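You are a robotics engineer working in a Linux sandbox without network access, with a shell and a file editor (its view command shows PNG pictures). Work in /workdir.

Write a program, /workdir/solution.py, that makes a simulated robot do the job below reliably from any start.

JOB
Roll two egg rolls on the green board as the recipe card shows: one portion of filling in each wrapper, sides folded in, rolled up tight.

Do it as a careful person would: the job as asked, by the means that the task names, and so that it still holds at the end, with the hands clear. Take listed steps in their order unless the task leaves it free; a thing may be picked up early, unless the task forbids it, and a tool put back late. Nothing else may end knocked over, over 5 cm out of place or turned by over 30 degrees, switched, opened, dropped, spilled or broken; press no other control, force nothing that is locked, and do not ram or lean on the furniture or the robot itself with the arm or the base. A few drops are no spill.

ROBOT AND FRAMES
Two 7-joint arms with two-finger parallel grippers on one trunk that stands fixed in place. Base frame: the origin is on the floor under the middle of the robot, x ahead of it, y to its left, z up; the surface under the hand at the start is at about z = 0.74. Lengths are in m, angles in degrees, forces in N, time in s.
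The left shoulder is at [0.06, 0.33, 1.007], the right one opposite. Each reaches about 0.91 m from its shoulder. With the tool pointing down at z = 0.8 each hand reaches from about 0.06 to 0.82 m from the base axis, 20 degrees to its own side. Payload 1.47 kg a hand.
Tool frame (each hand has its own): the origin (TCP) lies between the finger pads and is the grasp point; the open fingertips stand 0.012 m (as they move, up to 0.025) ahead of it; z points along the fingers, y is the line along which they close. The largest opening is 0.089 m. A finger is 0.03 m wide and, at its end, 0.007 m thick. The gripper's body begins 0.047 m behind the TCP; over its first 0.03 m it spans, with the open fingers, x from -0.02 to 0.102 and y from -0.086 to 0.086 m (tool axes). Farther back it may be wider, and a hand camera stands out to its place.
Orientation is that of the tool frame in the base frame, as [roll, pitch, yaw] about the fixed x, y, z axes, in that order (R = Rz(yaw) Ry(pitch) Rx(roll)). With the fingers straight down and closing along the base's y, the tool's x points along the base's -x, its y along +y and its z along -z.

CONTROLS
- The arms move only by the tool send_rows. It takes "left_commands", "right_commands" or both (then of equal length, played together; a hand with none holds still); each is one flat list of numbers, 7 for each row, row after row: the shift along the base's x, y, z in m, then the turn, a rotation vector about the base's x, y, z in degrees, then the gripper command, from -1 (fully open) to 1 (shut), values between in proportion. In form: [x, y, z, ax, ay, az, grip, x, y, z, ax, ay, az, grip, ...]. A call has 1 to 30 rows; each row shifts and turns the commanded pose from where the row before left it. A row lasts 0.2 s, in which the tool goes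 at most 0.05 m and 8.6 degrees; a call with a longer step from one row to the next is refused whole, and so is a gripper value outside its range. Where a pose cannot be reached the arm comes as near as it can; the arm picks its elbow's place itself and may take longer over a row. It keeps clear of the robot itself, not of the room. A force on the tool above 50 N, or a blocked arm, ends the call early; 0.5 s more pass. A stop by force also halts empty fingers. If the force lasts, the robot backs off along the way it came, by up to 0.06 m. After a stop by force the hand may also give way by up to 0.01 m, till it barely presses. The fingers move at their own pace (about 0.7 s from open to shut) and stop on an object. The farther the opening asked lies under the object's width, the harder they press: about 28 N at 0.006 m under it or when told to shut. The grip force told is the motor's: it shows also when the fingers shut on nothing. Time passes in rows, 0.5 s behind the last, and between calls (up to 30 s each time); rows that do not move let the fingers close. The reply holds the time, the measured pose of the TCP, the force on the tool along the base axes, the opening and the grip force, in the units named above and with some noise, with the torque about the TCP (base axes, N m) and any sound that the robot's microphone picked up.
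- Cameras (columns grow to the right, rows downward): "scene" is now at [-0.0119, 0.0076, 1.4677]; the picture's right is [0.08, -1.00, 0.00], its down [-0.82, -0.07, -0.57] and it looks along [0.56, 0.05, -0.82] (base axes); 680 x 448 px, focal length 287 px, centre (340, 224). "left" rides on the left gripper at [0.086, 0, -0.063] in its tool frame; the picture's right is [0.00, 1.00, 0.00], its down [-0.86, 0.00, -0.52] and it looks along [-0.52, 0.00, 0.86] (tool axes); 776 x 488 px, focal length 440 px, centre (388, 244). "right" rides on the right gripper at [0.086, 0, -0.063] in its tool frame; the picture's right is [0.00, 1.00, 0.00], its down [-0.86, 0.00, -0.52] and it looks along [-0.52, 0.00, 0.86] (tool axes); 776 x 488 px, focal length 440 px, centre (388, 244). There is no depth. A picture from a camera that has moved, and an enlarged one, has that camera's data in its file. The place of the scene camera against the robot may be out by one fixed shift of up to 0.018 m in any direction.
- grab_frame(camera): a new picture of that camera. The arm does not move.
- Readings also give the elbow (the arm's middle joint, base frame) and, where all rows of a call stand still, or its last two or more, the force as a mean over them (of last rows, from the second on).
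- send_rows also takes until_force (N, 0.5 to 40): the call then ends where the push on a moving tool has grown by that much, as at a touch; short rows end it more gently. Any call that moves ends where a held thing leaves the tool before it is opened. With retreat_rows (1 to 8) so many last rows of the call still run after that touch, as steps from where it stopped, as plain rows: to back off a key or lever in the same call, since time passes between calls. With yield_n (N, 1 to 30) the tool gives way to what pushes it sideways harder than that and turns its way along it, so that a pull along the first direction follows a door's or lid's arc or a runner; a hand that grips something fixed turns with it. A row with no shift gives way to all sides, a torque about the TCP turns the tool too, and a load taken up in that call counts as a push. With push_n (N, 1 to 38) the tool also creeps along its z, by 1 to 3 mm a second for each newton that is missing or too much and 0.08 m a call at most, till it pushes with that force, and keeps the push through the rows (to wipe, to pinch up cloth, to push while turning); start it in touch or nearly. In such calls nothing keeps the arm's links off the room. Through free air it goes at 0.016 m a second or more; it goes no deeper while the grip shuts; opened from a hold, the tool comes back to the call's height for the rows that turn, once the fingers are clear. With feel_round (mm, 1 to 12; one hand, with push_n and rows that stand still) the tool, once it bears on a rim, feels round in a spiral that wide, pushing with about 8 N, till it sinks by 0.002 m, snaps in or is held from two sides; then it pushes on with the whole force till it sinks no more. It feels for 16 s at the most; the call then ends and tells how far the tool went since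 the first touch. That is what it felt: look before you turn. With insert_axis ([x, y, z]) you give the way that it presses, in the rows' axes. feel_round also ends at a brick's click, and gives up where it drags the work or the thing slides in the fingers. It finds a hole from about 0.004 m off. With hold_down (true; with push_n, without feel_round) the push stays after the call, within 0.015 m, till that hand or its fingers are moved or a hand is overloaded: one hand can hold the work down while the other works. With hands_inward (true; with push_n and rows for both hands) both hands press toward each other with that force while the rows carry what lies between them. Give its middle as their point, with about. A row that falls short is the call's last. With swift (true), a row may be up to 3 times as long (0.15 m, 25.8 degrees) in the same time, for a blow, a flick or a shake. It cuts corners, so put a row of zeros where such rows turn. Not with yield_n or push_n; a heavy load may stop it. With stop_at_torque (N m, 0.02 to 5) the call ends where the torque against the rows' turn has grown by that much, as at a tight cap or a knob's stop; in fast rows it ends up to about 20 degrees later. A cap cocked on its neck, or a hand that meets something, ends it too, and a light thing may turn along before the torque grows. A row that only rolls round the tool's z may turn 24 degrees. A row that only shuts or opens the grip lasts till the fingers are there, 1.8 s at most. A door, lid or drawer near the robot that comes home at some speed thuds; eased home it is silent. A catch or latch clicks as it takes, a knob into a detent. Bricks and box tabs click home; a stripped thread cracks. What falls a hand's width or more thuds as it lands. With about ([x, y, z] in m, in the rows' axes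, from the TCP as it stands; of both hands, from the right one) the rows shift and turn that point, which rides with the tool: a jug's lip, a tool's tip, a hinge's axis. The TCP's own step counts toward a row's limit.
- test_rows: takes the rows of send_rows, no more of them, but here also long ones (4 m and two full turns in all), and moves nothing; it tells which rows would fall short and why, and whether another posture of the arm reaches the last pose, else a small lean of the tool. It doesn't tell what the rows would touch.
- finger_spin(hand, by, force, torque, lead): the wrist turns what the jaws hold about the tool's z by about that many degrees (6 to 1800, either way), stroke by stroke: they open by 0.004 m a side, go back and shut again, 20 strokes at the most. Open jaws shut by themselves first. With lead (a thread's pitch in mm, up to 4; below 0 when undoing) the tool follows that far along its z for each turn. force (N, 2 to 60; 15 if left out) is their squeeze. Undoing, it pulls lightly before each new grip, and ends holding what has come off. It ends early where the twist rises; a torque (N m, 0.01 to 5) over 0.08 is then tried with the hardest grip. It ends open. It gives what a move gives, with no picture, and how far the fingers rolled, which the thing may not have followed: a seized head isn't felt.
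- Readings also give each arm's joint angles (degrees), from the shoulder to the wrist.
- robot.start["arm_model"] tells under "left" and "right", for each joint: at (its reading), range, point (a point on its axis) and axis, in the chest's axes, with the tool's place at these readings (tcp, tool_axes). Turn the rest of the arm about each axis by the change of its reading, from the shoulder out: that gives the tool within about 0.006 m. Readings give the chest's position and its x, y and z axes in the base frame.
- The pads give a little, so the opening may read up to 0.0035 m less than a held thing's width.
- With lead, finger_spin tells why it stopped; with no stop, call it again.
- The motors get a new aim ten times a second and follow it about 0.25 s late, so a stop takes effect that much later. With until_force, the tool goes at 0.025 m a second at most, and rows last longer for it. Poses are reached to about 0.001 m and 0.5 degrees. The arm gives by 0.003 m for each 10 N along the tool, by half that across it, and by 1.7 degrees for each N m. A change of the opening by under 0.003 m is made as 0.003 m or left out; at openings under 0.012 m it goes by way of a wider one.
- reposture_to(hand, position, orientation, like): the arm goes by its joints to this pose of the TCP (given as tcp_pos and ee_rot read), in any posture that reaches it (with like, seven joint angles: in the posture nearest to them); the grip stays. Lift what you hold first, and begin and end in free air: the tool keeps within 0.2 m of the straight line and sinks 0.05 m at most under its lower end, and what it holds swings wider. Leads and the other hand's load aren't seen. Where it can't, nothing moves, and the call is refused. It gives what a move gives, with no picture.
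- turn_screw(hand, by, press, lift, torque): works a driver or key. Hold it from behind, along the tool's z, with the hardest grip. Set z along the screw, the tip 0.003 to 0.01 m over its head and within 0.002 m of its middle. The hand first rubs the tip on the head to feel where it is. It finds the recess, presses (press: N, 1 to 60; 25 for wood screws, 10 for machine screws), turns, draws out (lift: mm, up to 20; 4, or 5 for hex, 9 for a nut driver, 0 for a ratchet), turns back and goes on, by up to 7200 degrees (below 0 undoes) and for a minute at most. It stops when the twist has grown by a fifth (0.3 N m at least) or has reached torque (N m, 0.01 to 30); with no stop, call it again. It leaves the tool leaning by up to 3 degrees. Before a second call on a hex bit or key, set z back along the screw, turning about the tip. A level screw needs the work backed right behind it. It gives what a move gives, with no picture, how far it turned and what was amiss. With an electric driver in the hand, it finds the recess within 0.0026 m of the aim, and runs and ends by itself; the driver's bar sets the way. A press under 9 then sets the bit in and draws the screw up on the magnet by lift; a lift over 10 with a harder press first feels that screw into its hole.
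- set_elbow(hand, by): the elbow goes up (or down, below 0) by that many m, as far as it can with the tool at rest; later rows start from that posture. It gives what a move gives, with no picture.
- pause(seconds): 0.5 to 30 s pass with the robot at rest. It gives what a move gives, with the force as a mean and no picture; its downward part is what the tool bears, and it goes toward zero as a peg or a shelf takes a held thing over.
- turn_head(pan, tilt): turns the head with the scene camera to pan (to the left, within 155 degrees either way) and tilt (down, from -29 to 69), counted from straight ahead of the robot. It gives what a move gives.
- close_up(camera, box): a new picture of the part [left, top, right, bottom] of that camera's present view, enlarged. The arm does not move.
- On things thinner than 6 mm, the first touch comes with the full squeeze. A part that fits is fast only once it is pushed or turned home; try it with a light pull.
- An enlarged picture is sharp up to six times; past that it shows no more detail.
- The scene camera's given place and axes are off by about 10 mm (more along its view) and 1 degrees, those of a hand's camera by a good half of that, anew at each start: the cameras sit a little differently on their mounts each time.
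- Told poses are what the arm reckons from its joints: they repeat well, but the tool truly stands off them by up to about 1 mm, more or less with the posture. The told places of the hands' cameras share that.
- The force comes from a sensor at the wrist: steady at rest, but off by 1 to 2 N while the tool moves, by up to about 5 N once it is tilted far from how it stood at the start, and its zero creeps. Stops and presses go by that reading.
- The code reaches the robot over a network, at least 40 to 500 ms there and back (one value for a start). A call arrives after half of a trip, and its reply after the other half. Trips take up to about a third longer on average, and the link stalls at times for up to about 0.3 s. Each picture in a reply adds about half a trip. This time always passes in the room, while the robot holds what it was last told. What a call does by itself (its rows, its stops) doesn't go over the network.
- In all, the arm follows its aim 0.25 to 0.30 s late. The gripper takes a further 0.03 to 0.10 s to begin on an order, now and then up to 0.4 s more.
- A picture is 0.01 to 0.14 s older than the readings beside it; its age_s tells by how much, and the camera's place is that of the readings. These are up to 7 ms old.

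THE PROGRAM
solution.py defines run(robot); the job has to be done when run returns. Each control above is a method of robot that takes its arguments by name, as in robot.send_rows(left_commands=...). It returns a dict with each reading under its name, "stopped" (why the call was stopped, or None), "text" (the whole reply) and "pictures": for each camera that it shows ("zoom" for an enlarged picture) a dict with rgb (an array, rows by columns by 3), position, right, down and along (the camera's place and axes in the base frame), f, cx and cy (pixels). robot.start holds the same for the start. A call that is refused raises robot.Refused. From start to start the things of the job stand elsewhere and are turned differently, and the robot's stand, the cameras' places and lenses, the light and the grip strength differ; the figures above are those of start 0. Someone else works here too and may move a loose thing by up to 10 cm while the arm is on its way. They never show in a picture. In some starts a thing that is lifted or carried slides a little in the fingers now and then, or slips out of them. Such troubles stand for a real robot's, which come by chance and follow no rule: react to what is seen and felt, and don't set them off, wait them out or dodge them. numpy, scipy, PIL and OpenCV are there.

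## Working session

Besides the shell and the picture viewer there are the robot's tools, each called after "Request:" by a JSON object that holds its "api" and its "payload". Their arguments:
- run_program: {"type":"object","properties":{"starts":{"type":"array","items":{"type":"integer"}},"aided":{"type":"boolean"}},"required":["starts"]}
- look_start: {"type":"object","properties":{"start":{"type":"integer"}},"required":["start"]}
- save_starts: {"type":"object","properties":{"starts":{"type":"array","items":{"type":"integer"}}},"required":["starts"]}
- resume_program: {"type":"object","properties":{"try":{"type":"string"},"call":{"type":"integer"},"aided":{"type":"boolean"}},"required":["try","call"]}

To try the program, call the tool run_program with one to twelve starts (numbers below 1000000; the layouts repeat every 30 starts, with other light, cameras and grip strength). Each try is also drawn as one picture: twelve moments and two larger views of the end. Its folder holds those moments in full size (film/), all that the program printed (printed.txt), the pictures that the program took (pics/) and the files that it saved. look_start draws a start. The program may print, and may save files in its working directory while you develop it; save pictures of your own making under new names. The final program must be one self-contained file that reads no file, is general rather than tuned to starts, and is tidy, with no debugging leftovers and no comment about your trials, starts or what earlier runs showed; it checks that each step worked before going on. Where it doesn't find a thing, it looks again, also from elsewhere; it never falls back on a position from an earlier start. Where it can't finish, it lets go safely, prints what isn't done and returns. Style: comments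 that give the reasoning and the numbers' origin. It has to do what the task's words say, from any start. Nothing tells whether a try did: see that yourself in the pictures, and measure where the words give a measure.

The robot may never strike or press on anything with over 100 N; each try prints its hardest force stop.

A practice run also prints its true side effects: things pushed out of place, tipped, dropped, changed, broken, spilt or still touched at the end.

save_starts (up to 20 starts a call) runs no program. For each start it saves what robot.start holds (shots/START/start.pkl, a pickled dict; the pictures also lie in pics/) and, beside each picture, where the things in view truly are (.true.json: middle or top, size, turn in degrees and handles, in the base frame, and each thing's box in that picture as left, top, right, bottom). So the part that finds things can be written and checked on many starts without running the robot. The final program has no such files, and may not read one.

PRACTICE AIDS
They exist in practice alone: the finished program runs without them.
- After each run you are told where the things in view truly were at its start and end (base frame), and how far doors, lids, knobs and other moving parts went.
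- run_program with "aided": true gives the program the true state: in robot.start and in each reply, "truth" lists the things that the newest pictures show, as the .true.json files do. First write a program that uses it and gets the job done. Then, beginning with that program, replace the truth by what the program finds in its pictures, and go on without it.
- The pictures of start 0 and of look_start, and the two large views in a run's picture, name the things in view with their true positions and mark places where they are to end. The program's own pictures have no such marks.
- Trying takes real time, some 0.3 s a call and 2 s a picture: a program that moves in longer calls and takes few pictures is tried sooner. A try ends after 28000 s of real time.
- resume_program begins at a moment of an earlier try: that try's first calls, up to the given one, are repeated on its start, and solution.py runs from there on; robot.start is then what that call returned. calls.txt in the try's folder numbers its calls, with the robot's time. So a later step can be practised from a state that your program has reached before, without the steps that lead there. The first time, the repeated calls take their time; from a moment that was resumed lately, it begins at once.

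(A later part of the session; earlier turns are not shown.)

Request:
{"api": "run_program", "payload": {"starts": [60,61,62,63,65,66,68,69,70,71,72,73], "aided": true}}

```text
start 60: the program ran to its end; ended at 698 s after 409 calls; force stops 0; side effects: portion1 broken; picture: runs/047_start60/film.png
truly, at the start (base frame, m): square wrapper middle [0.513, 0.282, 0.753], its own corners [[0.416, 0.399, 0.753], [0.396, 0.185, 0.753], [0.61, 0.165, 0.753], [0.63, 0.379, 0.753]], 100% lying open; square wrapper middle [0.489, 0.033, 0.753], its own corners [[0.392, 0.15, 0.753], [0.372, -0.064, 0.753], [0.586, -0.084, 0.753], [0.606, 0.13, 0.753]], 100% lying open; pork filling portion middle [0.545, -0.25, 0.756], turned -67.0 degrees; pork filling portion middle [0.609, -0.223, 0.756], turned -67.0 degrees; square filling dish middle [0.577, -0.236, 0.746], turned -67.0 degrees; green rolling board middle [0.501, 0.157, 0.746], turned -95.0 degrees; mini egg roll middle [0.56, -0.51, 0.757], turned 0.0 degrees; mini egg roll middle [0.44, -0.51, 0.757], turned 0.0 degrees; mini egg roll middle [0.56, -0.562, 0.757], turned 0.0 degrees; mini egg roll middle [0.44, -0.562, 0.757], turned 0.0 degrees; small baking sheet middle [0.5, -0.588, 0.745], turned -90.0 degrees; recipe card middle [0.799, 0.079, 0.873], turned -89.0 degrees; mini egg roll middle [0.56, -0.614, 0.757], turned 0.0 degrees; mini egg roll middle [0.44, -0.614, 0.757], turned 0.0 degrees
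truly, at the end (base frame, m): square wrapper middle [0.583, 0.181, 0.77], its own corners [[0.6, 0.212, 0.782], [0.602, 0.145, 0.765], [0.59, 0.18, 0.754], [0.59, 0.181, 0.756]], 13% lying open; square wrapper middle [0.57, -0.032, 0.771], its own corners [[0.593, 0.002, 0.769], [0.569, -0.09, 0.755], [0.57, -0.031, 0.753], [0.569, -0.009, 0.753]], 13% lying open; pork filling portion middle [0.586, 0.182, 0.773], turned -87.0 degrees; mini egg roll middle [0.44, -0.51, 0.757], turned 0.0 degrees; mini egg roll middle [0.44, -0.562, 0.757], turned 0.0 degrees; mini egg roll middle [0.44, -0.614, 0.757], turned 0.0 degrees; mini egg roll middle [0.44, -0.666, 0.757], turned 0.0 degrees; small baking sheet middle [0.5, -0.588, 0.745], turned -90.0 degrees; mini egg roll middle [0.56, -0.51, 0.757], turned 0.0 degrees; mini egg roll middle [0.56, -0.562, 0.757], turned 0.0 degrees; mini egg roll middle [0.56, -0.614, 0.757], turned 0.0 degrees; mini egg roll middle [0.56, -0.666, 0.757], turned 0.0 degrees

start 61: the program ran to its end; ended at 804 s after 410 calls; force stops 1, the hardest at 50 N; side effects: none; picture: runs/047_start61/film.png
truly, at the start (base frame, m): square wrapper middle [0.609, 0.299, 0.753], its own corners [[0.51, 0.414, 0.753], [0.494, 0.2, 0.753], [0.709, 0.184, 0.753], [0.724, 0.399, 0.753]], 100% lying open; square wrapper middle [0.591, 0.05, 0.753], its own corners [[0.492, 0.165, 0.753], [0.476, -0.05, 0.753], [0.691, -0.065, 0.753], [0.706, 0.149, 0.753]], 100% lying open; pork filling portion middle [0.604, -0.251, 0.756], turned -98.0 degrees; pork filling portion middle [0.673, -0.26, 0.756], turned -98.0 degrees; square filling dish middle [0.639, -0.255, 0.746], turned -98.0 degrees; mini egg roll middle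 [0.54, -0.51, 0.757], turned 0.0 degrees; mini egg roll middle [0.66, -0.51, 0.757], turned 0.0 degrees; mini egg roll middle [0.54, -0.562, 0.757], turned 0.0 degrees; green rolling board middle [0.6, 0.175, 0.746], turned -94.0 degrees; mini egg roll middle [0.66, -0.562, 0.757], turned 0.0 degrees; small baking sheet middle [0.6, -0.588, 0.745], turned -90.0 degrees; mini egg roll middle [0.54, -0.614, 0.757], turned 0.0 degrees; mini egg roll middle [0.66, -0.614, 0.757], turned 0.0 degrees
truly, at the end (base frame, m): square wrapper middle [0.638, 0.213, 0.767], its own corners [[0.607, 0.243, 0.774], [0.636, 0.169, 0.785], [0.686, 0.225, 0.754], [0.683, 0.228, 0.755]], 20% lying open; square wrapper middle [0.657, -0.014, 0.772], its own corners [[0.679, 0.008, 0.774], [0.663, -0.075, 0.771], [0.676, -0.014, 0.755], [0.677, 0.01, 0.757]], 12% lying open; mini egg roll middle [0.54, -0.51, 0.757], turned 0.0 degrees; mini egg roll middle [0.54, -0.562, 0.757], turned 0.0 degrees; mini egg roll middle [0.54, -0.614, 0.757], turned 0.0 degrees; mini egg roll middle [0.54, -0.666, 0.757], turned 0.0 degrees; small baking sheet middle [0.6, -0.588, 0.745], turned -90.0 degrees; rack leg middle [0.53, -0.8, 0.783], turned -90.0 degrees
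Not done: the left roll: stroke limit

start 62: the program ran to its end; ended at 676 s after 412 calls; force stops 0; side effects: none; picture: runs/047_start62/film.png
truly, at the start (base frame, m): square wrapper middle [0.566, 0.341, 0.753], its own corners [[0.456, 0.447, 0.753], [0.46, 0.232, 0.753], [0.675, 0.236, 0.753], [0.671, 0.451, 0.753]], 100% lying open; square wrapper middle [0.571, 0.091, 0.753], its own corners [[0.461, 0.197, 0.753], [0.465, -0.018, 0.753], [0.68, -0.014, 0.753], [0.676, 0.201, 0.753]], 100% lying open; pork filling portion middle [0.496, -0.155, 0.756], turned -91.0 degrees; pork filling portion middle [0.566, -0.156, 0.756], turned -91.0 degrees; square filling dish middle [0.531, -0.155, 0.746], turned -91.0 degrees; green rolling board middle [0.568, 0.216, 0.746], turned -89.0 degrees; mini egg roll middle [0.49, -0.41, 0.757], turned 0.0 degrees; mini egg roll middle [0.61, -0.41, 0.757], turned 0.0 degrees
truly, at the end (base frame, m): square wrapper middle [0.599, 0.243, 0.767], its own corners [[0.566, 0.265, 0.775], [0.595, 0.208, 0.783], [0.646, 0.267, 0.754], [0.642, 0.271, 0.755]], 21% lying open; square wrapper middle [0.67, 0.034, 0.77], its own corners [[0.689, 0.075, 0.76], [0.677, -0.014, 0.758], [0.669, 0.037, 0.753], [0.668, 0.04, 0.753]], 14% lying open; mini egg roll middle [0.49, -0.514, 0.757], turned 0.0 degrees; mini egg roll middle [0.49, -0.566, 0.757], turned 0.0 degrees; mini egg roll middle [0.49, -0.462, 0.757], turned 0.0 degrees; mini egg roll middle [0.49, -0.41, 0.757], turned 0.0 degrees; small baking sheet middle [0.55, -0.488, 0.745], turned -90.0 degrees; mini egg roll middle [0.61, -0.514, 0.757], turned 0.0 degrees; mini egg roll middle [0.61, -0.566, 0.757], turned 0.0 degrees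; mini egg roll middle [0.61, -0.462, 0.757], turned 0.0 degrees; mini egg roll middle [0.61, -0.41, 0.757], turned 0.0 degrees
Not done: the left roll: stroke limit

start 63: the program ran to its end; ended at 733 s after 403 calls; force stops 0; side effects: none; picture: runs/047_start63/film.png
truly, at the start (base frame, m): square wrapper middle [0.618, 0.304, 0.753], its own corners [[0.522, 0.422, 0.753], [0.5, 0.208, 0.753], [0.714, 0.186, 0.753], [0.735, 0.4, 0.753]], 100% lying open; square wrapper middle [0.593, 0.055, 0.753], its own corners [[0.497, 0.173, 0.753], [0.475, -0.041, 0.753], [0.689, -0.062, 0.753], [0.711, 0.152, 0.753]], 100% lying open; pork filling portion middle [0.544, -0.242, 0.756], turned -59.0 degrees; pork filling portion middle [0.604, -0.207, 0.756], turned -59.0 degrees; square filling dish middle [0.574, -0.225, 0.746], turned -59.0 degrees; green rolling board middle [0.605, 0.18, 0.746], turned -96.0 degrees; mini egg roll middle [0.54, -0.46, 0.757], turned 0.0 degrees; mini egg roll middle [0.54, -0.512, 0.757], turned 0.0 degrees; mini egg roll middle [0.66, -0.46, 0.757], turned 0.0 degrees
truly, at the end (base frame, m): square wrapper middle [0.647, 0.231, 0.768], its own corners [[0.644, 0.276, 0.784], [0.607, 0.189, 0.787], [0.694, 0.214, 0.754], [0.694, 0.225, 0.765]], 20% lying open; square wrapper middle [0.683, -0.002, 0.77], its own corners [[0.709, 0.03, 0.766], [0.69, -0.063, 0.757], [0.684, -0.006, 0.753], [0.682, -0.003, 0.753]], 14% lying open; mini egg roll middle [0.54, -0.512, 0.757], turned 0.0 degrees; mini egg roll middle [0.54, -0.564, 0.757], turned 0.0 degrees; mini egg roll middle [0.54, -0.46, 0.757], turned 0.0 degrees; mini egg roll middle [0.54, -0.616, 0.757], turned 0.0 degrees; rack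 leg middle [0.53, -0.75, 0.783], turned -90.0 degrees; small baking sheet middle [0.6, -0.538, 0.745], turned -90.0 degrees; rack leg middle [0.53, -0.79, 0.783], turned -90.0 degrees
Not done: the left roll: the left arm does not reach [0.627 0.231 0.836]

start 65: the program ran to its end; ended at 727 s after 411 calls; force stops 0; side effects: none; picture: runs/047_start65/film.png
truly, at the start (base frame, m): square wrapper middle [0.566, 0.349, 0.753], its own corners [[0.462, 0.459, 0.753], [0.456, 0.244, 0.753], [0.671, 0.238, 0.753], [0.677, 0.453, 0.753]], 100% lying open; square wrapper middle [0.559, 0.099, 0.753], its own corners [[0.455, 0.209, 0.753], [0.448, -0.005, 0.753], [0.663, -0.012, 0.753], [0.67, 0.203, 0.753]], 100% lying open; pork filling portion middle [0.538, -0.166, 0.756], turned -112.0 degrees; pork filling portion middle [0.603, -0.191, 0.756], turned -112.0 degrees; square filling dish middle [0.57, -0.178, 0.746], turned -112.0 degrees; green rolling board middle [0.563, 0.224, 0.746], turned -92.0 degrees; mini egg roll middle [0.54, -0.46, 0.757], turned 0.0 degrees; mini egg roll middle [0.54, -0.512, 0.757], turned 0.0 degrees
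truly, at the end (base frame, m): square wrapper middle [0.611, 0.38, 0.766], its own corners [[0.61, 0.403, 0.781], [0.576, 0.343, 0.776], [0.664, 0.36, 0.755], [0.663, 0.361, 0.756]], 22% lying open; square wrapper middle [0.634, 0.033, 0.773], its own corners [[0.653, 0.063, 0.79], [0.64, -0.041, 0.777], [0.649, 0.026, 0.755], [0.648, 0.032, 0.755]], 13% lying open; mini egg roll middle [0.54, -0.512, 0.757], turned 0.0 degrees; mini egg roll middle [0.54, -0.564, 0.757], turned 0.0 degrees; mini egg roll middle [0.54, -0.46, 0.757], turned 0.0 degrees; mini egg roll middle [0.54, -0.616, 0.757], turned 0.0 degrees; rack leg middle [0.53, -0.75, 0.783], turned -90.0 degrees; small baking sheet middle [0.6, -0.538, 0.745], turned -90.0 degrees; rack leg middle [0.53, -0.79, 0.783], turned -90.0 degrees
Not done: the left roll: the left arm met something: stopped in row 8 (left hand): the arm was blocked (hand on something outside); the commanded pose is now the measured one

start 66: the program ran to its end; ended at 598 s after 373 calls; force stops 0; side effects: none; picture: runs/047_start66/film.png
truly, at the start (base frame, m): square wrapper middle [0.513, 0.287, 0.753], its own corners [[0.407, 0.396, 0.753], [0.405, 0.181, 0.753], [0.62, 0.179, 0.753], [0.622, 0.394, 0.753]], 100% lying open; square wrapper middle [0.511, 0.037, 0.753], its own corners [[0.405, 0.146, 0.753], [0.403, -0.069, 0.753], [0.618, -0.071, 0.753], [0.62, 0.144, 0.753]], 100% lying open; pork filling portion middle [0.472, -0.218, 0.756], turned -96.0 degrees; pork filling portion middle [0.541, -0.226, 0.756], turned -96.0 degrees; square filling dish middle [0.506, -0.222, 0.746], turned -96.0 degrees; green rolling board middle [0.512, 0.162, 0.746], turned -91.0 degrees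; mini egg roll middle [0.49, -0.46, 0.757], turned 0.0 degrees
truly, at the end (base frame, m): square wrapper middle [0.595, 0.206, 0.771], its own corners [[0.599, 0.225, 0.761], [0.633, 0.154, 0.765], [0.6, 0.201, 0.754], [0.599, 0.203, 0.755]], 14% lying open; square wrapper middle [0.578, -0.022, 0.771], its own corners [[0.591, 0.001, 0.781], [0.588, -0.074, 0.761], [0.596, -0.021, 0.755], [0.595, -0.018, 0.755]], 13% lying open; pork filling portion middle [0.596, 0.209, 0.774], turned -76.0 degrees; mini egg roll middle [0.49, -0.512, 0.757], turned 0.0 degrees; mini egg roll middle [0.49, -0.564, 0.757], turned 0.0 degrees; mini egg roll middle [0.49, -0.46, 0.757], turned 0.0 degrees; mini egg roll middle [0.49, -0.616, 0.757], turned 0.0 degrees; rack leg middle [0.48, -0.75, 0.783], turned -90.0 degrees; small baking sheet middle [0.55, -0.538, 0.745], turned -90.0 degrees; rack leg middle [0.48, -0.79, 0.783], turned -90.0 degrees; mini egg roll middle [0.61, -0.512, 0.757], turned 0.0 degrees; mini egg roll middle [0.61, -0.564, 0.757], turned 0.0 degrees; mini egg roll middle [0.61, -0.46, 0.757], turned 0.0 degrees; mini egg roll middle [0.61, -0.616, 0.757], turned 0.0 degrees; leg block middle [0.48, -0.81, 0.75], turned -90.0 degrees

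start 68: the program ran to its end; ended at 563 s after 330 calls; force stops 0; side effects: none; picture: runs/047_start68/film.png
truly, at the start (base frame, m): square wrapper middle [0.484, 0.233, 0.753], its own corners [[0.365, 0.327, 0.753], [0.389, 0.114, 0.753], [0.603, 0.139, 0.753], [0.578, 0.352, 0.753]], 100% lying open; square wrapper middle [0.512, -0.015, 0.753], its own corners [[0.393, 0.079, 0.753], [0.418, -0.135, 0.753], [0.632, -0.11, 0.753], [0.607, 0.104, 0.753]], 100% lying open; pork filling portion middle [0.384, -0.321, 0.756], turned -89.0 degrees; pork filling portion middle [0.454, -0.32, 0.756], turned -89.0 degrees; green rolling board middle [0.498, 0.109, 0.746], turned -83.0 degrees; square filling dish middle [0.419, -0.321, 0.746], turned -89.0 degrees
truly, at the end (base frame, m): square wrapper middle [0.56, 0.235, 0.771], its own corners [[0.572, 0.258, 0.769], [0.585, 0.199, 0.767], [0.577, 0.241, 0.755], [0.567, 0.26, 0.757]], 12% lying open; square wrapper middle [0.593, -0.04, 0.77], its own corners [[0.611, -0.014, 0.777], [0.614, -0.093, 0.765], [0.605, -0.04, 0.755], [0.604, -0.037, 0.755]], 13% lying open; pork filling portion middle [0.564, 0.237, 0.775], turned -77.0 degrees; mini egg roll middle [0.44, -0.56, 0.757], turned 0.0 degrees; mini egg roll middle [0.44, -0.612, 0.757], turned 0.0 degrees; mini egg roll middle [0.44, -0.664, 0.757], turned 0.0 degrees; mini egg roll middle [0.44, -0.716, 0.757], turned 0.0 degrees; small baking sheet middle [0.5, -0.638, 0.745], turned -90.0 degrees; square filling dish middle [0.419, -0.321, 0.746], turned -89.0 degrees; mini egg roll middle [0.56, -0.56, 0.757], turned 0.0 degrees; mini egg roll middle [0.56, -0.612, 0.757], turned 0.0 degrees; mini egg roll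 middle [0.56, -0.664, 0.757], turned 0.0 degrees; rack leg middle [0.43, -0.85, 0.783], turned -90.0 degrees; mini egg roll middle [0.56, -0.716, 0.757], turned 0.0 degrees

start 69: the program ran to its end; ended at 550 s after 299 calls; force stops 0; side effects: none; picture: runs/047_start69/film.png
truly, at the start (base frame, m): square wrapper middle [0.516, 0.345, 0.753], its own corners [[0.425, 0.467, 0.753], [0.394, 0.255, 0.753], [0.607, 0.223, 0.753], [0.638, 0.436, 0.753]], 100% lying open; square wrapper middle [0.48, 0.098, 0.753], its own corners [[0.389, 0.22, 0.753], [0.358, 0.007, 0.753], [0.57, -0.024, 0.753], [0.602, 0.189, 0.753]], 100% lying open; pork filling portion middle [0.513, -0.214, 0.756], turned -110.0 degrees; pork filling portion middle [0.579, -0.238, 0.756], turned -110.0 degrees; square filling dish middle [0.546, -0.226, 0.746], turned -110.0 degrees; green rolling board middle [0.498, 0.222, 0.746], turned -98.0 degrees; mini egg roll middle [0.44, -0.46, 0.757], turned 0.0 degrees; mini egg roll middle [0.56, -0.46, 0.757], turned 0.0 degrees; mini egg roll middle [0.44, -0.512, 0.757], turned 0.0 degrees; mini egg roll middle [0.56, -0.512, 0.757], turned 0.0 degrees; small baking sheet middle [0.5, -0.538, 0.745], turned -90.0 degrees; mini egg roll middle [0.44, -0.564, 0.757], turned 0.0 degrees; mini egg roll middle [0.56, -0.564, 0.757], turned 0.0 degrees
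truly, at the end (base frame, m): square wrapper middle [0.541, 0.362, 0.766], its own corners [[0.518, 0.388, 0.766], [0.502, 0.313, 0.773], [0.596, 0.34, 0.755], [0.595, 0.342, 0.755]], 25% lying open; square wrapper middle [0.557, 0.033, 0.77], its own corners [[0.581, 0.074, 0.781], [0.562, -0.023, 0.769], [0.559, 0.039, 0.754], [0.559, 0.04, 0.755]], 16% lying open; mini egg roll middle [0.44, -0.512, 0.757], turned 0.0 degrees; mini egg roll middle [0.44, -0.564, 0.757], turned 0.0 degrees; mini egg roll middle [0.44, -0.46, 0.757], turned 0.0 degrees; mini egg roll middle [0.44, -0.616, 0.757], turned 0.0 degrees; small baking sheet middle [0.5, -0.538, 0.745], turned -90.0 degrees; mini egg roll middle [0.56, -0.512, 0.757], turned 0.0 degrees; mini egg roll middle [0.56, -0.564, 0.757], turned 0.0 degrees; mini egg roll middle [0.56, -0.46, 0.757], turned 0.0 degrees; mini egg roll middle [0.56, -0.616, 0.757], turned 0.0 degrees
Not done: the left roll: the left arm met something: stopped in row 3 (left hand): the arm was blocked (hand on something outside); the commanded pose is now the measured one

start 70: the program ran to its end; ended at 817 s after 461 calls; force stops 0; side effects: none; picture: runs/047_start70/film.png
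truly, at the start (base frame, m): square wrapper middle [0.398, 0.272, 0.753], its own corners [[0.299, 0.388, 0.753], [0.283, 0.173, 0.753], [0.497, 0.156, 0.753], [0.514, 0.371, 0.753]], 100% lying open; square wrapper middle [0.379, 0.023, 0.753], its own corners [[0.28, 0.138, 0.753], [0.263, -0.076, 0.753], [0.477, -0.093, 0.753], [0.494, 0.122, 0.753]], 100% lying open; pork filling portion middle [0.452, -0.261, 0.756], turned -84.0 degrees; pork filling portion middle [0.522, -0.254, 0.756], turned -84.0 degrees; square filling dish middle [0.487, -0.257, 0.746], turned -84.0 degrees; green rolling board middle [0.388, 0.147, 0.746], turned -94.0 degrees; mini egg roll middle [0.46, -0.51, 0.757], turned 0.0 degrees; mini egg roll middle [0.34, -0.51, 0.757], turned 0.0 degrees; recipe card middle [0.693, 0.191, 0.873], turned -86.0 degrees; mini egg roll middle [0.46, -0.562, 0.757], turned 0.0 degrees; mini egg roll middle [0.34, -0.562, 0.757], turned 0.0 degrees
truly, at the end (base frame, m): square wrapper middle [0.453, 0.181, 0.77], its own corners [[0.461, 0.198, 0.781], [0.479, 0.151, 0.773], [0.481, 0.187, 0.758], [0.472, 0.207, 0.761]], 13% lying open; square wrapper middle [0.453, -0.039, 0.77], its own corners [[0.479, -0.006, 0.78], [0.45, -0.11, 0.753], [0.456, -0.044, 0.754], [0.456, -0.042, 0.755]], 14% lying open; pork filling portion middle [0.454, 0.179, 0.776], turned -74.0 degrees; mini egg roll middle [0.34, -0.51, 0.757], turned 0.0 degrees; mini egg roll middle [0.34, -0.562, 0.757], turned 0.0 degrees; mini egg roll middle [0.34, -0.614, 0.757], turned 0.0 degrees; mini egg roll middle [0.34, -0.666, 0.757], turned 0.0 degrees; small baking sheet middle [0.4, -0.588, 0.745], turned -90.0 degrees; mini egg roll middle [0.46, -0.51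, 0.757], turned 0.0 degrees; mini egg roll middle [0.46, -0.562, 0.757], turned 0.0 degrees; mini egg roll middle [0.46, -0.614, 0.757], turned 0.0 degrees; mini egg roll middle [0.46, -0.666, 0.757], turned 0.0 degrees; rack leg middle [0.33, -0.8, 0.783], turned -90.0 degrees; rack leg middle [0.33, -0.84, 0.783], turned -90.0 degrees; leg block middle [0.33, -0.86, 0.75], turned -90.0 degrees; square filling dish middle [0.487, -0.257, 0.746], turned -84.0 degrees
Not done: the left roll: stroke limit

start 71: the program ran to its end; ended at 670 s after 410 calls; force stops 0; side effects: none; picture: runs/047_start71/film.png
truly, at the start (base frame, m): square wrapper middle [0.516, 0.207, 0.753], its own corners [[0.398, 0.303, 0.753], [0.421, 0.089, 0.753], [0.634, 0.112, 0.753], [0.612, 0.326, 0.753]], 100% lying open; square wrapper middle [0.542, -0.041, 0.753], its own corners [[0.424, 0.054, 0.753], [0.447, -0.159, 0.753], [0.661, -0.137, 0.753], [0.638, 0.077, 0.753]], 100% lying open; pork filling portion middle [0.483, -0.33, 0.756], turned -68.0 degrees; pork filling portion middle [0.548, -0.304, 0.756], turned -68.0 degrees; square filling dish middle [0.516, -0.317, 0.746], turned -68.0 degrees; green rolling board middle [0.529, 0.083, 0.746], turned -84.0 degrees; mini egg roll middle [0.61, -0.56, 0.757], turned 0.0 degrees; mini egg roll middle [0.49, -0.56, 0.757], turned 0.0 degrees; mini egg roll middle [0.61, -0.612, 0.757], turned 0.0 degrees; mini egg roll middle [0.49, -0.612, 0.757], turned 0.0 degrees; small baking sheet middle [0.55, -0.638, 0.745], turned -90.0 degrees; mini egg roll middle [0.61, -0.664, 0.757], turned 0.0 degrees; mini egg roll middle [0.49, -0.664, 0.757], turned 0.0 degrees; mini egg roll middle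 [0.61, -0.716, 0.757], turned 0.0 degrees
truly, at the end (base frame, m): square wrapper middle [0.601, 0.23, 0.769], its own corners [[0.599, 0.259, 0.786], [0.573, 0.171, 0.789], [0.639, 0.22, 0.755], [0.642, 0.238, 0.763]], 17% lying open; square wrapper middle [0.625, -0.051, 0.773], its own corners [[0.645, -0.019, 0.786], [0.633, -0.109, 0.784], [0.64, -0.05, 0.755], [0.637, -0.046, 0.755]], 12% lying open; mini egg roll middle [0.49, -0.56, 0.757], turned 0.0 degrees; mini egg roll middle [0.49, -0.612, 0.757], turned 0.0 degrees; mini egg roll middle [0.49, -0.664, 0.757], turned 0.0 degrees; mini egg roll middle [0.49, -0.716, 0.757], turned 0.0 degrees; small baking sheet middle [0.55, -0.638, 0.745], turned -90.0 degrees; square filling dish middle [0.516, -0.317, 0.746], turned -68.0 degrees; mini egg roll middle [0.61, -0.56, 0.757], turned 0.0 degrees; mini egg roll middle [0.61, -0.612, 0.757], turned 0.0 degrees; mini egg roll middle [0.61, -0.664, 0.757], turned 0.0 degrees
Not done: the left roll: stroke limit

start 72: the program ran to its end; ended at 519 s after 314 calls; force stops 0; side effects: none; picture: runs/047_start72/film.png
truly, at the start (base frame, m): square wrapper middle [0.423, 0.153, 0.753], its own corners [[0.317, 0.261, 0.753], [0.315, 0.046, 0.753], [0.53, 0.044, 0.753], [0.532, 0.259, 0.753]], 100% lying open; square wrapper middle [0.421, -0.097, 0.753], its own corners [[0.314, 0.011, 0.753], [0.312, -0.204, 0.753], [0.527, -0.206, 0.753], [0.529, 0.009, 0.753]], 100% lying open; pork filling portion middle [0.373, -0.357, 0.756], turned -93.0 degrees; pork filling portion middle [0.443, -0.36, 0.756], turned -93.0 degrees; green rolling board middle [0.422, 0.028, 0.746], turned -91.0 degrees; square filling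 dish middle [0.408, -0.359, 0.746], turned -93.0 degrees; recipe card middle [0.693, -0.072, 0.873], turned -89.0 degrees; mini egg roll middle [0.46, -0.61, 0.757], turned 0.0 degrees; mini egg roll middle [0.34, -0.61, 0.757], turned 0.0 degrees
truly, at the end (base frame, m): square wrapper middle [0.5, 0.168, 0.77], its own corners [[0.519, 0.193, 0.772], [0.518, 0.133, 0.761], [0.513, 0.17, 0.755], [0.51, 0.172, 0.754]], 13% lying open; square wrapper middle [0.497, -0.148, 0.771], its own corners [[0.526, -0.117, 0.767], [0.499, -0.183, 0.763], [0.511, -0.147, 0.755], [0.51, -0.145, 0.755]], 13% lying open; pork filling portion middle [0.504, 0.171, 0.773], turned -82.0 degrees; mini egg roll middle [0.34, -0.61, 0.757], turned 0.0 degrees; mini egg roll middle [0.34, -0.662, 0.757], turned 0.0 degrees; mini egg roll middle [0.34, -0.714, 0.757], turned 0.0 degrees; mini egg roll middle [0.46, -0.61, 0.757], turned 0.0 degrees; small baking sheet middle [0.4, -0.688, 0.745], turned -90.0 degrees; mini egg roll middle [0.46, -0.662, 0.757], turned 0.0 degrees; square filling dish middle [0.408, -0.359, 0.746], turned -93.0 degrees; mini egg roll middle [0.34, -0.766, 0.757], turned 0.0 degrees; mini egg roll middle [0.46, -0.714, 0.757], turned 0.0 degrees; mini egg roll middle [0.46, -0.766, 0.757], turned 0.0 degrees; rack leg middle [0.33, -0.9, 0.783], turned -90.0 degrees

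start 73: the program ran to its end; ended at 642 s after 330 calls; force stops 0; side effects: none; picture: runs/047_start73/film.png
truly, at the start (base frame, m): square wrapper middle [0.377, 0.298, 0.753], its own corners [[0.253, 0.386, 0.753], [0.29, 0.174, 0.753], [0.502, 0.21, 0.753], [0.465, 0.422, 0.753]], 100% lying open; square wrapper middle [0.42, 0.052, 0.753], its own corners [[0.296, 0.139, 0.753], [0.332, -0.073, 0.753], [0.544, -0.036, 0.753], [0.508, 0.176, 0.753]], 100% lying open; pork filling portion middle [0.419, -0.268, 0.756], turned -100.0 degrees; pork filling portion middle [0.488, -0.28, 0.756], turned -100.0 degrees; square filling dish middle [0.454, -0.274, 0.746], turned -100.0 degrees; mini egg roll middle [0.46, -0.51, 0.757], turned 0.0 degrees; green rolling board middle [0.399, 0.175, 0.746], turned -80.0 degrees; mini egg roll middle [0.46, -0.562, 0.757], turned 0.0 degrees; recipe card middle [0.705, 0.061, 0.873], turned -90.0 degrees; mini egg roll middle [0.34, -0.51, 0.757], turned 0.0 degrees; mini egg roll middle [0.46, -0.614, 0.757], turned 0.0 degrees; small baking sheet middle [0.4, -0.588, 0.745], turned -90.0 degrees; mini egg roll middle [0.34, -0.562, 0.757], turned 0.0 degrees; mini egg roll middle [0.46, -0.666, 0.757], turned 0.0 degrees; mini egg roll middle [0.34, -0.614, 0.757], turned 0.0 degrees
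truly, at the end (base frame, m): square wrapper middle [0.41, 0.213, 0.761], its own corners [[0.409, 0.229, 0.779], [0.423, 0.168, 0.759], [0.472, 0.257, 0.755], [0.457, 0.268, 0.764]], 33% lying open; square wrapper middle [0.506, 0.015, 0.771], its own corners [[0.516, 0.067, 0.77], [0.519, -0.041, 0.762], [0.521, 0.015, 0.755], [0.515, 0.037, 0.757]], 13% lying open; pork filling portion middle [0.442, 0.234, 0.768], turned -67.0 degrees; mini egg roll middle [0.34, -0.51, 0.757], turned 0.0 degrees; mini egg roll middle [0.34, -0.562, 0.757], turned 0.0 degrees; mini egg roll middle [0.34, -0.614, 0.757], turned 0.0 degrees; mini egg roll middle [0.34, -0.666, 0.757], turned 0.0 degrees; small baking sheet middle [0.4, -0.588, 0.745], turned -90.0 degrees; mini egg roll middle [0.46, -0.51, 0.757], turned 0.0 degrees; mini egg roll middle [0.46, -0.562, 0.757], turned 0.0 degrees; mini egg roll middle [0.46, -0.614, 0.757], turned 0.0 degrees; mini egg roll middle [0.46, -0.666, 0.757], turned 0.0 degrees; rack leg middle [0.33, -0.8, 0.783], turned -90.0 degrees; square filling dish middle [0.454, -0.274, 0.746], turned -100.0 degrees; leg block middle [0.33, -0.86, 0.75], turned -90.0 degrees
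Not done: the left roll: stroke limit
```

```bash
cd /workdir/dev2; python3 an.py 047 | cut -c1-150 | sed 's/ |tilt.*|c/ |c/'
```

```text
start60 R flap 0.023 nose 21 lane l -> R02 L212 W104 fc185 sk-3 t0
    c0 -2 mu 14 5 25 18 14 -4 -1 30 24 |c 62 Fmin 9 -> R03 L152 W120 fc127 sk2 t168
    c0 -4 mu -21 -3 4 29 17 |c 6 Fmin 8 ABORT -> R04 L147 W117 fc121 sk1 t174
    c0 2 mu -17 0 11 23 6 -1 -12 -20 0 |c 62 Fmin 10 ABORT -> R05 L90 W122 fc68 sk-3 t54
    c0 -4 mu -20 -14 14 38 37 |c 36 Fmin 10 ABORT -> R06 L84 W126 fc60 sk-1 t45
    c0 2 mu -24 -3 36 37 39 |c 44 Fmin 10 ABORT -> R07 L85 W126 fc63 sk-1 t75
 lane l -> R08 L86 W126 fc62 sk-1 t76
    c0 3 mu -15 -21 13 31 13 -2 23 18 0 |c 70 Fmin 9 -> R09 L55 W124 fc-6 sk1 t68

start60 L flap 0.018 nose 16 lane r -> L02 L212 W106 fc185 sk-4 t30
    c0 1 mu 21 26 15 15 -3 2 17 30 30 |c 60 Fmin 8 -> L03 L161 W120 fc131 sk2 t163
    c0 2 mu 0 9 -4 -3 4 -12 -3 13 23 4 |c 75 Fmin 10 -> L04 L94 W122 fc69 sk-0 t12
    c0 0 mu 19 25 0 13 14 -4 14 16 8 -2 |c 73 Fmin 10 -> L05 L56 W120 fc4 sk-0 t173

start61 R flap 0.023 nose 11 lane l -> R02 L212 W104 fc188 sk-3 t0
    c0 2 mu 22 10 22 21 11 -16 -6 37 30 |c 62 Fmin 7 -> R03 L160 W113 fc132 sk-0 t177
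    c0 3 mu -13 4 11 14 10 -29 1 20 19 35 |c 71 Fmin 9 -> R04 L94 W117 fc70 sk-0 t3
    c0 0 mu 5 11 15 36 37 38 |c 55 Fmin 8 ABORT -> R05 L90 W119 fc66 sk-0 t12
 lane l -> R06 L90 W119 fc65 sk1 t12
    c0 5 mu -11 26 26 33 27 9 13 -5 -13 |c 73 Fmin 3 -> R07 L48 W126 fc15 sk-2 t88

start61 L flap 0.018 nose 21 lane l -> L02 L211 W104 fc186 sk-2 t1
    c0 1 mu 21 3 18 4 13 -15 -12 25 36 |c 65 Fmin 9 -> L03 L156 W118 fc126 sk4 t177
    c0 4 mu -7 -3 5 14 -1 -14 -8 -14 15 |c 67 Fmin 11 ABORT -> L04 L92 W118 fc69 sk-1 t6
    c0 0 mu -5 10 27 42 41 |c 38 Fmin 11 ABORT -> L05 L86 W119 fc62 sk-2 t19
    c0 4 mu -2 19 37 40 |c 29 Fmin 10 ABORT -> L06 L82 W120 fc58 sk-1 t23
 lane l -> L07 L82 W120 fc59 sk-1 t23
    c0 -3 mu -12 14 42 45 |c 26 Fmin 11 ABORT -> L08 L80 W120 fc56 sk-1 t30
    c0 -9 mu -14 24 45 41 |c 22 Fmin 10 ABORT -> L09 L80 W121 fc55 sk-2 t42
 lane l -> L10 L80 W121 fc55 sk-3 t43
  !! Not done: the left roll: stroke limit

start62 R flap 0.018 nose 11 lane l -> R02 L210 W104 fc188 sk1 t0
    c0 1 mu 25 4 14 -10 1 -17 0 23 32 |c 61 Fmin 9 -> R03 L158 W115 fc129 sk2 t167
    c0 3 mu 1 12 -13 -2 7 -19 -12 17 34 10 |c 75 Fmin 10 -> R04 L92 W121 fc67 sk-0 t6
    c0 1 mu 17 18 17 23 4 -4 -10 9 5 2 |c 72 Fmin 9 -> R05 L60 W122 fc-6 sk-0 t179

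start62 L flap 0.023 nose 16 lane l -> L02 L210 W103 fc188 sk-0 t0
    c0 1 mu 26 11 61 24 21 0 14 9 5 |c 58 Fmin 7 -> L03 L168 W119 fc144 sk-5 t167
 lane l -> L04 L168 W119 fc143 sk-6 t168
    c0 -2 mu -25 0 10 2 0 6 -2 -1 12 8 |c 69 Fmin 9 -> L05 L100 W118 fc78 sk0 t1
    c0 0 mu 1 2 25 33 31 40 39 |c 57 Fmin 8 ABORT -> L06 L93 W119 fc69 sk-2 t0
 lane l -> L07 L93 W120 fc68 sk-2 t0
    c0 5 mu 16 15 37 42 |c 28 Fmin 10 ABORT -> L08 L94 W120 fc69 sk-1 t24
    c0 -3 mu -6 8 35 40 44 |c 36 Fmin 11 ABORT -> L09 L90 W121 fc65 sk1 t28
    c0 1 mu -3 14 30 38 38 |c 43 Fmin 11 ABORT -> L10 L84 W122 fc60 sk-0 t30
 lane l -> L11 L84 W122 fc61 sk-1 t30
  !! Not done: the left roll: stroke limit

start63 R flap 0.023 nose 11 lane l -> R02 L212 W104 fc186 sk-2 t0
    c0 -1 mu 15 1 12 4 8 -10 11 30 35 |c 63 Fmin 8 -> R03 L160 W127 fc128 sk-0 t151
    c0 4 mu 1 6 14 -20 -11 0 18 18 19 11 |c 76 Fmin 9 -> R04 L91 W125 fc67 sk5 t29
    c0 0 mu 11 17 9 5 7 -7 14 15 -3 |c 68 Fmin 11 -> R05 L60 W127 fc-5 sk-1 t158

start63 L flap 0.018 nose 21 lane l -> L02 L211 W103 fc185 sk-3 t0
    c0 0 mu 21 0 23 13 16 -10 0 27 18 |c 61 Fmin 1 -> L03 L156 W124 fc127 sk5 t179
    c0 1 mu -11 0 -4 10 16 27 18 14 0 22 |c 54 Fmin 2 -> L04 L99 W130 fc74 sk2 t49
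    c0 0 mu -28 -8 10 13 13 36 39 37 |c 72 Fmin 9 ABORT -> L05 L77 W134 fc61 sk0 t24
 lane l -> L06 L86 W134 fc61 sk0 t25
    c0 3 mu -2 5 32 37 34 40 40 |c 53 Fmin 10 ABORT -> L07 L79 W135 fc55 sk-1 t25
 lane l -> L08 L80 W136 fc56 sk-0 t27
  !! Not done: the left roll: the left arm does not reach [0.627 0.231 0.836]

start65 R flap 0.023 nose 11 lane l -> R02 L211 W105 fc186 sk-0 t0
    c0 -2 mu 16 0 10 2 24 -21 17 26 22 |c 63 Fmin 7 -> R03 L153 W124 fc125 sk1 t179
    c0 -1 mu -14 2 8 17 14 -16 -9 16 9 36 |c 69 Fmin 9 -> R04 L85 W130 fc60 sk-2 t0
    c0 -1 mu 2 0 33 40 31 37 41 |c 52 Fmin 10 ABORT -> R05 L82 W131 fc57 sk-1 t7
 lane l -> R06 L82 W130 fc57 sk-1 t7
    c0 4 mu -7 7 32 32 32 33 21 -2 |c 53 Fmin 10 -> R07 L48 W138 fc15 sk1 t80

start65 L flap 0.018 nose 21 lane l -> L02 L211 W104 fc184 sk-2 t0
    c0 -2 mu -10 5 |c -2 Fmin 7 ABORT -> L03 L211 W106 fc184 sk-2 t0
    c0 -9 mu -23 40 34 42 7 6 -11 13 27 |c 61 Fmin 10 -> L04 L161 W127 fc142 sk-1 t147
 lane l -> L05 L162 W127 fc141 sk-3 t148
    c0 -11 mu -33 -21 12 11 18 |c 7 Fmin 8 ABORT -> L06 L154 W124 fc127 sk1 t174
 lane l -> L07 L153 W124 fc127 sk1 t174
    c0 1 mu -20 4 4 3 -7 -18 -11 14 16 18 |c 69 Fmin 9 -> L08 L88 W126 fc65 sk4 t1
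    c0 -3 mu -8 -3 |c -2 Fmin 8 ABORT -> L09 L89 W126 fc65 sk2 t1
    c0 -10 mu -12 |c -10 Fmin 11  !! Not done: the left roll: the left arm met something: stopped in row 8 (left hand): the arm was blocked (h

start66 R flap 0.018 nose 11 lane l -> R02 L211 W104 fc186 sk-1 t0
    c0 -1 mu 24 4 16 26 11 -13 11 31 31 |c 56 Fmin 9 -> R03 L164 W123 fc139 sk6 t144
    c0 -1 mu -13 -10 6 25 11 16 19 -4 1 8 |c 71 Fmin 9 -> R04 L95 W120 fc72 sk-0 t19
    c0 1 mu -4 7 23 41 24 36 27 6 7 -12 |c 70 Fmin 9 -> R05 L85 W120 fc76 sk2 t95
 -> R06 L100 W121 fc77 sk-5 t95
    c0 3 mu 3 -8 -17 3 14 11 41 39 |c 67 Fmin 10 ABORT -> R07 L83 W123 fc61 sk-0 t70
 lane l -> R08 L95 W120 fc74 sk-5 t104
    c0 4 mu 13 -15 -13 2 7 13 32 25 17 2 |c 78 Fmin 10 -> R09 L51 W125 fc16 sk4 t33

start66 L flap 0.023 nose 16 lane r -> L02 L211 W104 fc187 sk1 t0
    c0 0 mu 23 7 27 21 5 -12 13 17 22 |c 57 Fmin 10 -> L03 L161 W124 fc131 sk5 t177
    c0 4 mu 0 -9 2 3 -11 -18 -1 17 21 20 |c 76 Fmin 10 -> L04 L88 W121 fc66 sk4 t13
    c0 -1 mu 1 8 0 4 3 -9 16 26 9 |c 64 Fmin 11 -> L05 L57 W124 fc1 sk-2 t176

start68 R flap 0.023 nose 11 lane l -> R02 L212 W104 fc185 sk-0 t0
    c0 -1 mu 18 5 14 2 21 -28 18 34 30 |c 58 Fmin 3 -> R03 L162 W126 fc131 sk0 t166
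    c0 3 mu 4 17 -3 0 -1 -10 -2 26 31 18 |c 75 Fmin 10 -> R04 L98 W126 fc72 sk-1 t3
    c0 2 mu 8 0 2 16 13 -15 -3 20 6 -2 |c 78 Fmin 9 -> R05 L55 W124 fc8 sk-1 t175

start68 L flap 0.018 nose 21 lane r -> L02 L211 W104 fc185 sk-0 t29
    c0 1 mu 16 12 18 9 6 -22 23 38 33 |c 65 Fmin 9 -> L03 L162 W116 fc131 sk1 t176
    c0 3 mu -4 -1 0 -9 0 -22 -4 11 8 18 |c 71 Fmin 10 -> L04 L95 W120 fc69 sk2 t10
    c0 -1 mu 2 22 26 30 10 19 3 3 2 18 |c 71 Fmin 10 -> L05 L53 W120 fc11 sk-2 t145

start69 R flap 0.018 nose 16 lane r -> R02 L211 W104 fc186 sk-1 t0
    c0 1 mu 17 -1 28 11 -4 -34 0 30 21 |c 62 Fmin 8 -> R03 L163 W117 fc128 sk-0 t178
    c0 7 mu 13 5 3 3 -12 -16 -30 23 30 16 |c 81 Fmin 9 -> R04 L89 W122 fc61 sk2 t28
    c0 5 mu 11 -4 12 10 11 -18 14 25 15 |c 65 Fmin 8 -> R05 L64 W125 fc-3 sk5 t164

start69 L flap 0.023 nose 21 lane l -> L02 L212 W106 fc187 sk0 t0
    c0 -1 mu 9 3 24 5 11 -18 -24 38 36 |c 61 Fmin 9 -> L03 L164 W116 fc129 sk3 t167
    c0 5 mu 7 -5 -5 0 -7 -3 -35 -10 14 -5 |c 75 Fmin 9 -> L04 L98 W124 fc71 sk0 t15
  !! Not done: the left roll: the left arm met something: stopped in row 3 (left hand): the arm was blocked (hand on something outside); the commanded

start70 R flap 0.018 nose 16 lane l -> R02 L212 W104 fc185 sk-2 t0
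    c0 -1 mu 17 0 45 13 1 9 5 30 22 |c 62 Fmin 10 -> R03 L160 W132 fc131 sk-3 t153
 lane l -> R04 L161 W132 fc129 sk-3 t148
    c0 1 mu -8 12 3 -9 -11 -14 25 12 12 1 |c 74 Fmin 9 -> R05 L96 W130 fc69 sk3 t28
    c0 2 mu 3 25 -2 2 -8 -16 28 39 38 |c 77 Fmin 9 ABORT -> R06 L93 W133 fc67 sk2 t0
 lane l -> R07 L94 W134 fc67 sk2 t0
    c0 6 mu 20 4 9 7 2 6 5 17 6 -1 |c 75 Fmin 10 -> R08 L61 W134 fc0 sk-0 t170

start70 L flap 0.023 nose 21 lane r -> L02 L212 W104 fc187 sk1 t0
    c0 -1 mu 15 8 23 50 6 4 7 7 9 |c 57 Fmin 7 -> L03 L163 W114 fc136 sk-3 t168
 lane r -> L04 L164 W114 fc135 sk-3 t168
    c0 2 mu -14 -6 -2 5 4 29 16 0 -21 37 |c 62 Fmin 2 -> L05 L105 W118 fc81 sk0 t34
    c0 0 mu -13 -7 12 34 12 45 45 |c 50 Fmin 7 ABORT -> L06 L91 W116 fc67 sk0 t12
 lane r -> L07 L91 W116 fc67 sk0 t13
    c0 3 mu -16 18 38 41 |c 30 Fmin 10 ABORT -> L08 L89 W116 fc66 sk0 t26
    c0 -3 mu -8 15 31 43 41 |c 37 Fmin 9 ABORT -> L09 L86 W117 fc63 sk1 t39
 lane r -> L10 L86 W117 fc63 sk1 t38
    c0 1 mu -23 4 26 36 25 6 18 16 9 |c 66 Fmin 2 -> L11 L50 W120 fc26 sk0 t25
  !! Not done: the left roll: stroke limit

start71 R flap 0.023 nose 11 lane l -> R02 L211 W104 fc185 sk-2 t0
    c0 -1 mu 16 8 10 6 15 -10 1 24 17 |c 63 Fmin 9 -> R03 L148 W120 fc124 sk1 t178
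    c0 -2 mu -21 1 18 20 24 12 -27 -29 -3 37 |c 67 Fmin 3 -> R04 L85 W124 fc59 sk-1 t29
    c0 2 mu 0 12 34 41 40 |c 40 Fmin 10 ABORT -> R05 L80 W126 fc53 sk-0 t40
 lane l -> R06 L80 W126 fc54 sk1 t40
    c0 5 mu -25 8 32 35 38 22 25 24 |c 59 Fmin 10 -> R07 L48 W131 fc13 sk0 t44

start71 L flap 0.018 nose 21 lane l -> L02 L211 W104 fc184 sk-2 t0
    c0 -2 mu 4 4 12 11 18 -16 6 19 10 |c 63 Fmin 8 -> L03 L148 W122 fc122 sk0 t170
    c0 -1 mu -16 0 -1 2 1 -11 -11 9 9 25 |c 66 Fmin 10 -> L04 L85 W130 fc58 sk4 t4
    c0 0 mu -12 0 18 38 38 |c 39 Fmin 11 ABORT -> L05 L81 W130 fc55 sk3 t7
 lane l -> L06 L81 W130 fc55 sk3 t7
    c0 5 mu -8 1 26 39 33 36 37 38 |c 70 Fmin 10 -> L07 L73 W132 fc48 sk2 t2
 lane l -> L08 L73 W132 fc47 sk2 t3
    c0 5 mu 2 11 38 40 |c 35 Fmin 9 ABORT -> L09 L70 W132 fc46 sk2 t7
    c0 -1 mu -12 20 42 36 40 40 |c 36 Fmin 10 ABORT -> L10 L66 W135 fc41 sk3 t6
  !! Not done: the left roll: stroke limit

start72 R flap 0.023 nose 11 lane l -> R02 L211 W104 fc187 sk-0 t0
    c0 1 mu 18 4 20 11 21 2 1 8 13 |c 55 Fmin 9 -> R03 L166 W122 fc134 sk5 t175
    c0 1 mu -14 4 20 15 7 13 7 -2 18 20 |c 70 Fmin 11 -> R04 L93 W124 fc69 sk1 t13
    c0 -1 mu 7 22 23 26 1 -15 -4 10 14 12 |c 74 Fmin 10 -> R05 L54 W122 fc9 sk1 t156

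start72 L flap 0.018 nose 21 lane r -> L02 L210 W104 fc185 sk0 t0
    c0 0 mu 17 2 21 3 7 -28 15 30 35 |c 61 Fmin 9 -> L03 L162 W121 fc130 sk-2 t168
    c0 5 mu 7 8 0 -5 2 -28 -11 14 14 14 |c 72 Fmin 10 -> L04 L92 W123 fc69 sk-1 t13
    c0 0 mu 11 25 22 26 6 -13 5 15 5 5 |c 73 Fmin 9 -> L05 L55 W119 fc7 sk-1 t158

start73 R flap 0.018 nose 11 lane l -> R02 L212 W103 fc187 sk0 t0
    c0 0 mu 12 -4 23 34 13 -2 5 -8 11 |c 58 Fmin 4 -> R03 L160 W124 fc130 sk1 t168
    c0 4 mu -11 8 18 4 13 -3 -23 -2 17 24 |c 75 Fmin 9 -> R04 L90 W138 fc65 sk1 t1
    c0 -1 mu -5 5 33 29 15 -10 0 0 -3 |c 68 Fmin 10 -> R05 L53 W130 fc10 sk-1 t141

start73 L flap 0.023 nose 16 lane r -> L02 L212 W104 fc187 sk-2 t0
    c0 0 mu 12 0 23 55 15 3 -1 9 0 |c 63 Fmin 9 -> L03 L165 W119 fc130 sk-1 t169
    c0 23 mu 20 |c 23 Fmin 0 ABORT -> L04 L167 W122 fc119 sk-5 t176
    c0 20 mu 20 |c 20 Fmin 0 ABORT -> L05 L167 W121 fc118 sk-4 t153
 lane r -> L06 L168 W121 fc118 sk-4 t153
    c0 12 mu 25 18 15 0 -18 -20 15 19 24 21 |c 104 Fmin 10 -> L07 L134 W120 fc31 sk1 t30
    c0 67 mu 80 |c 67 Fmin 0 ABORT -> L08 L135 W120 fc31 sk1 t30
    c0 60 mu 60 |c 60 Fmin 0 ABORT -> L09 L136 W121 fc31 sk1 t30
  !! Not done: the left roll: stroke limit
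```

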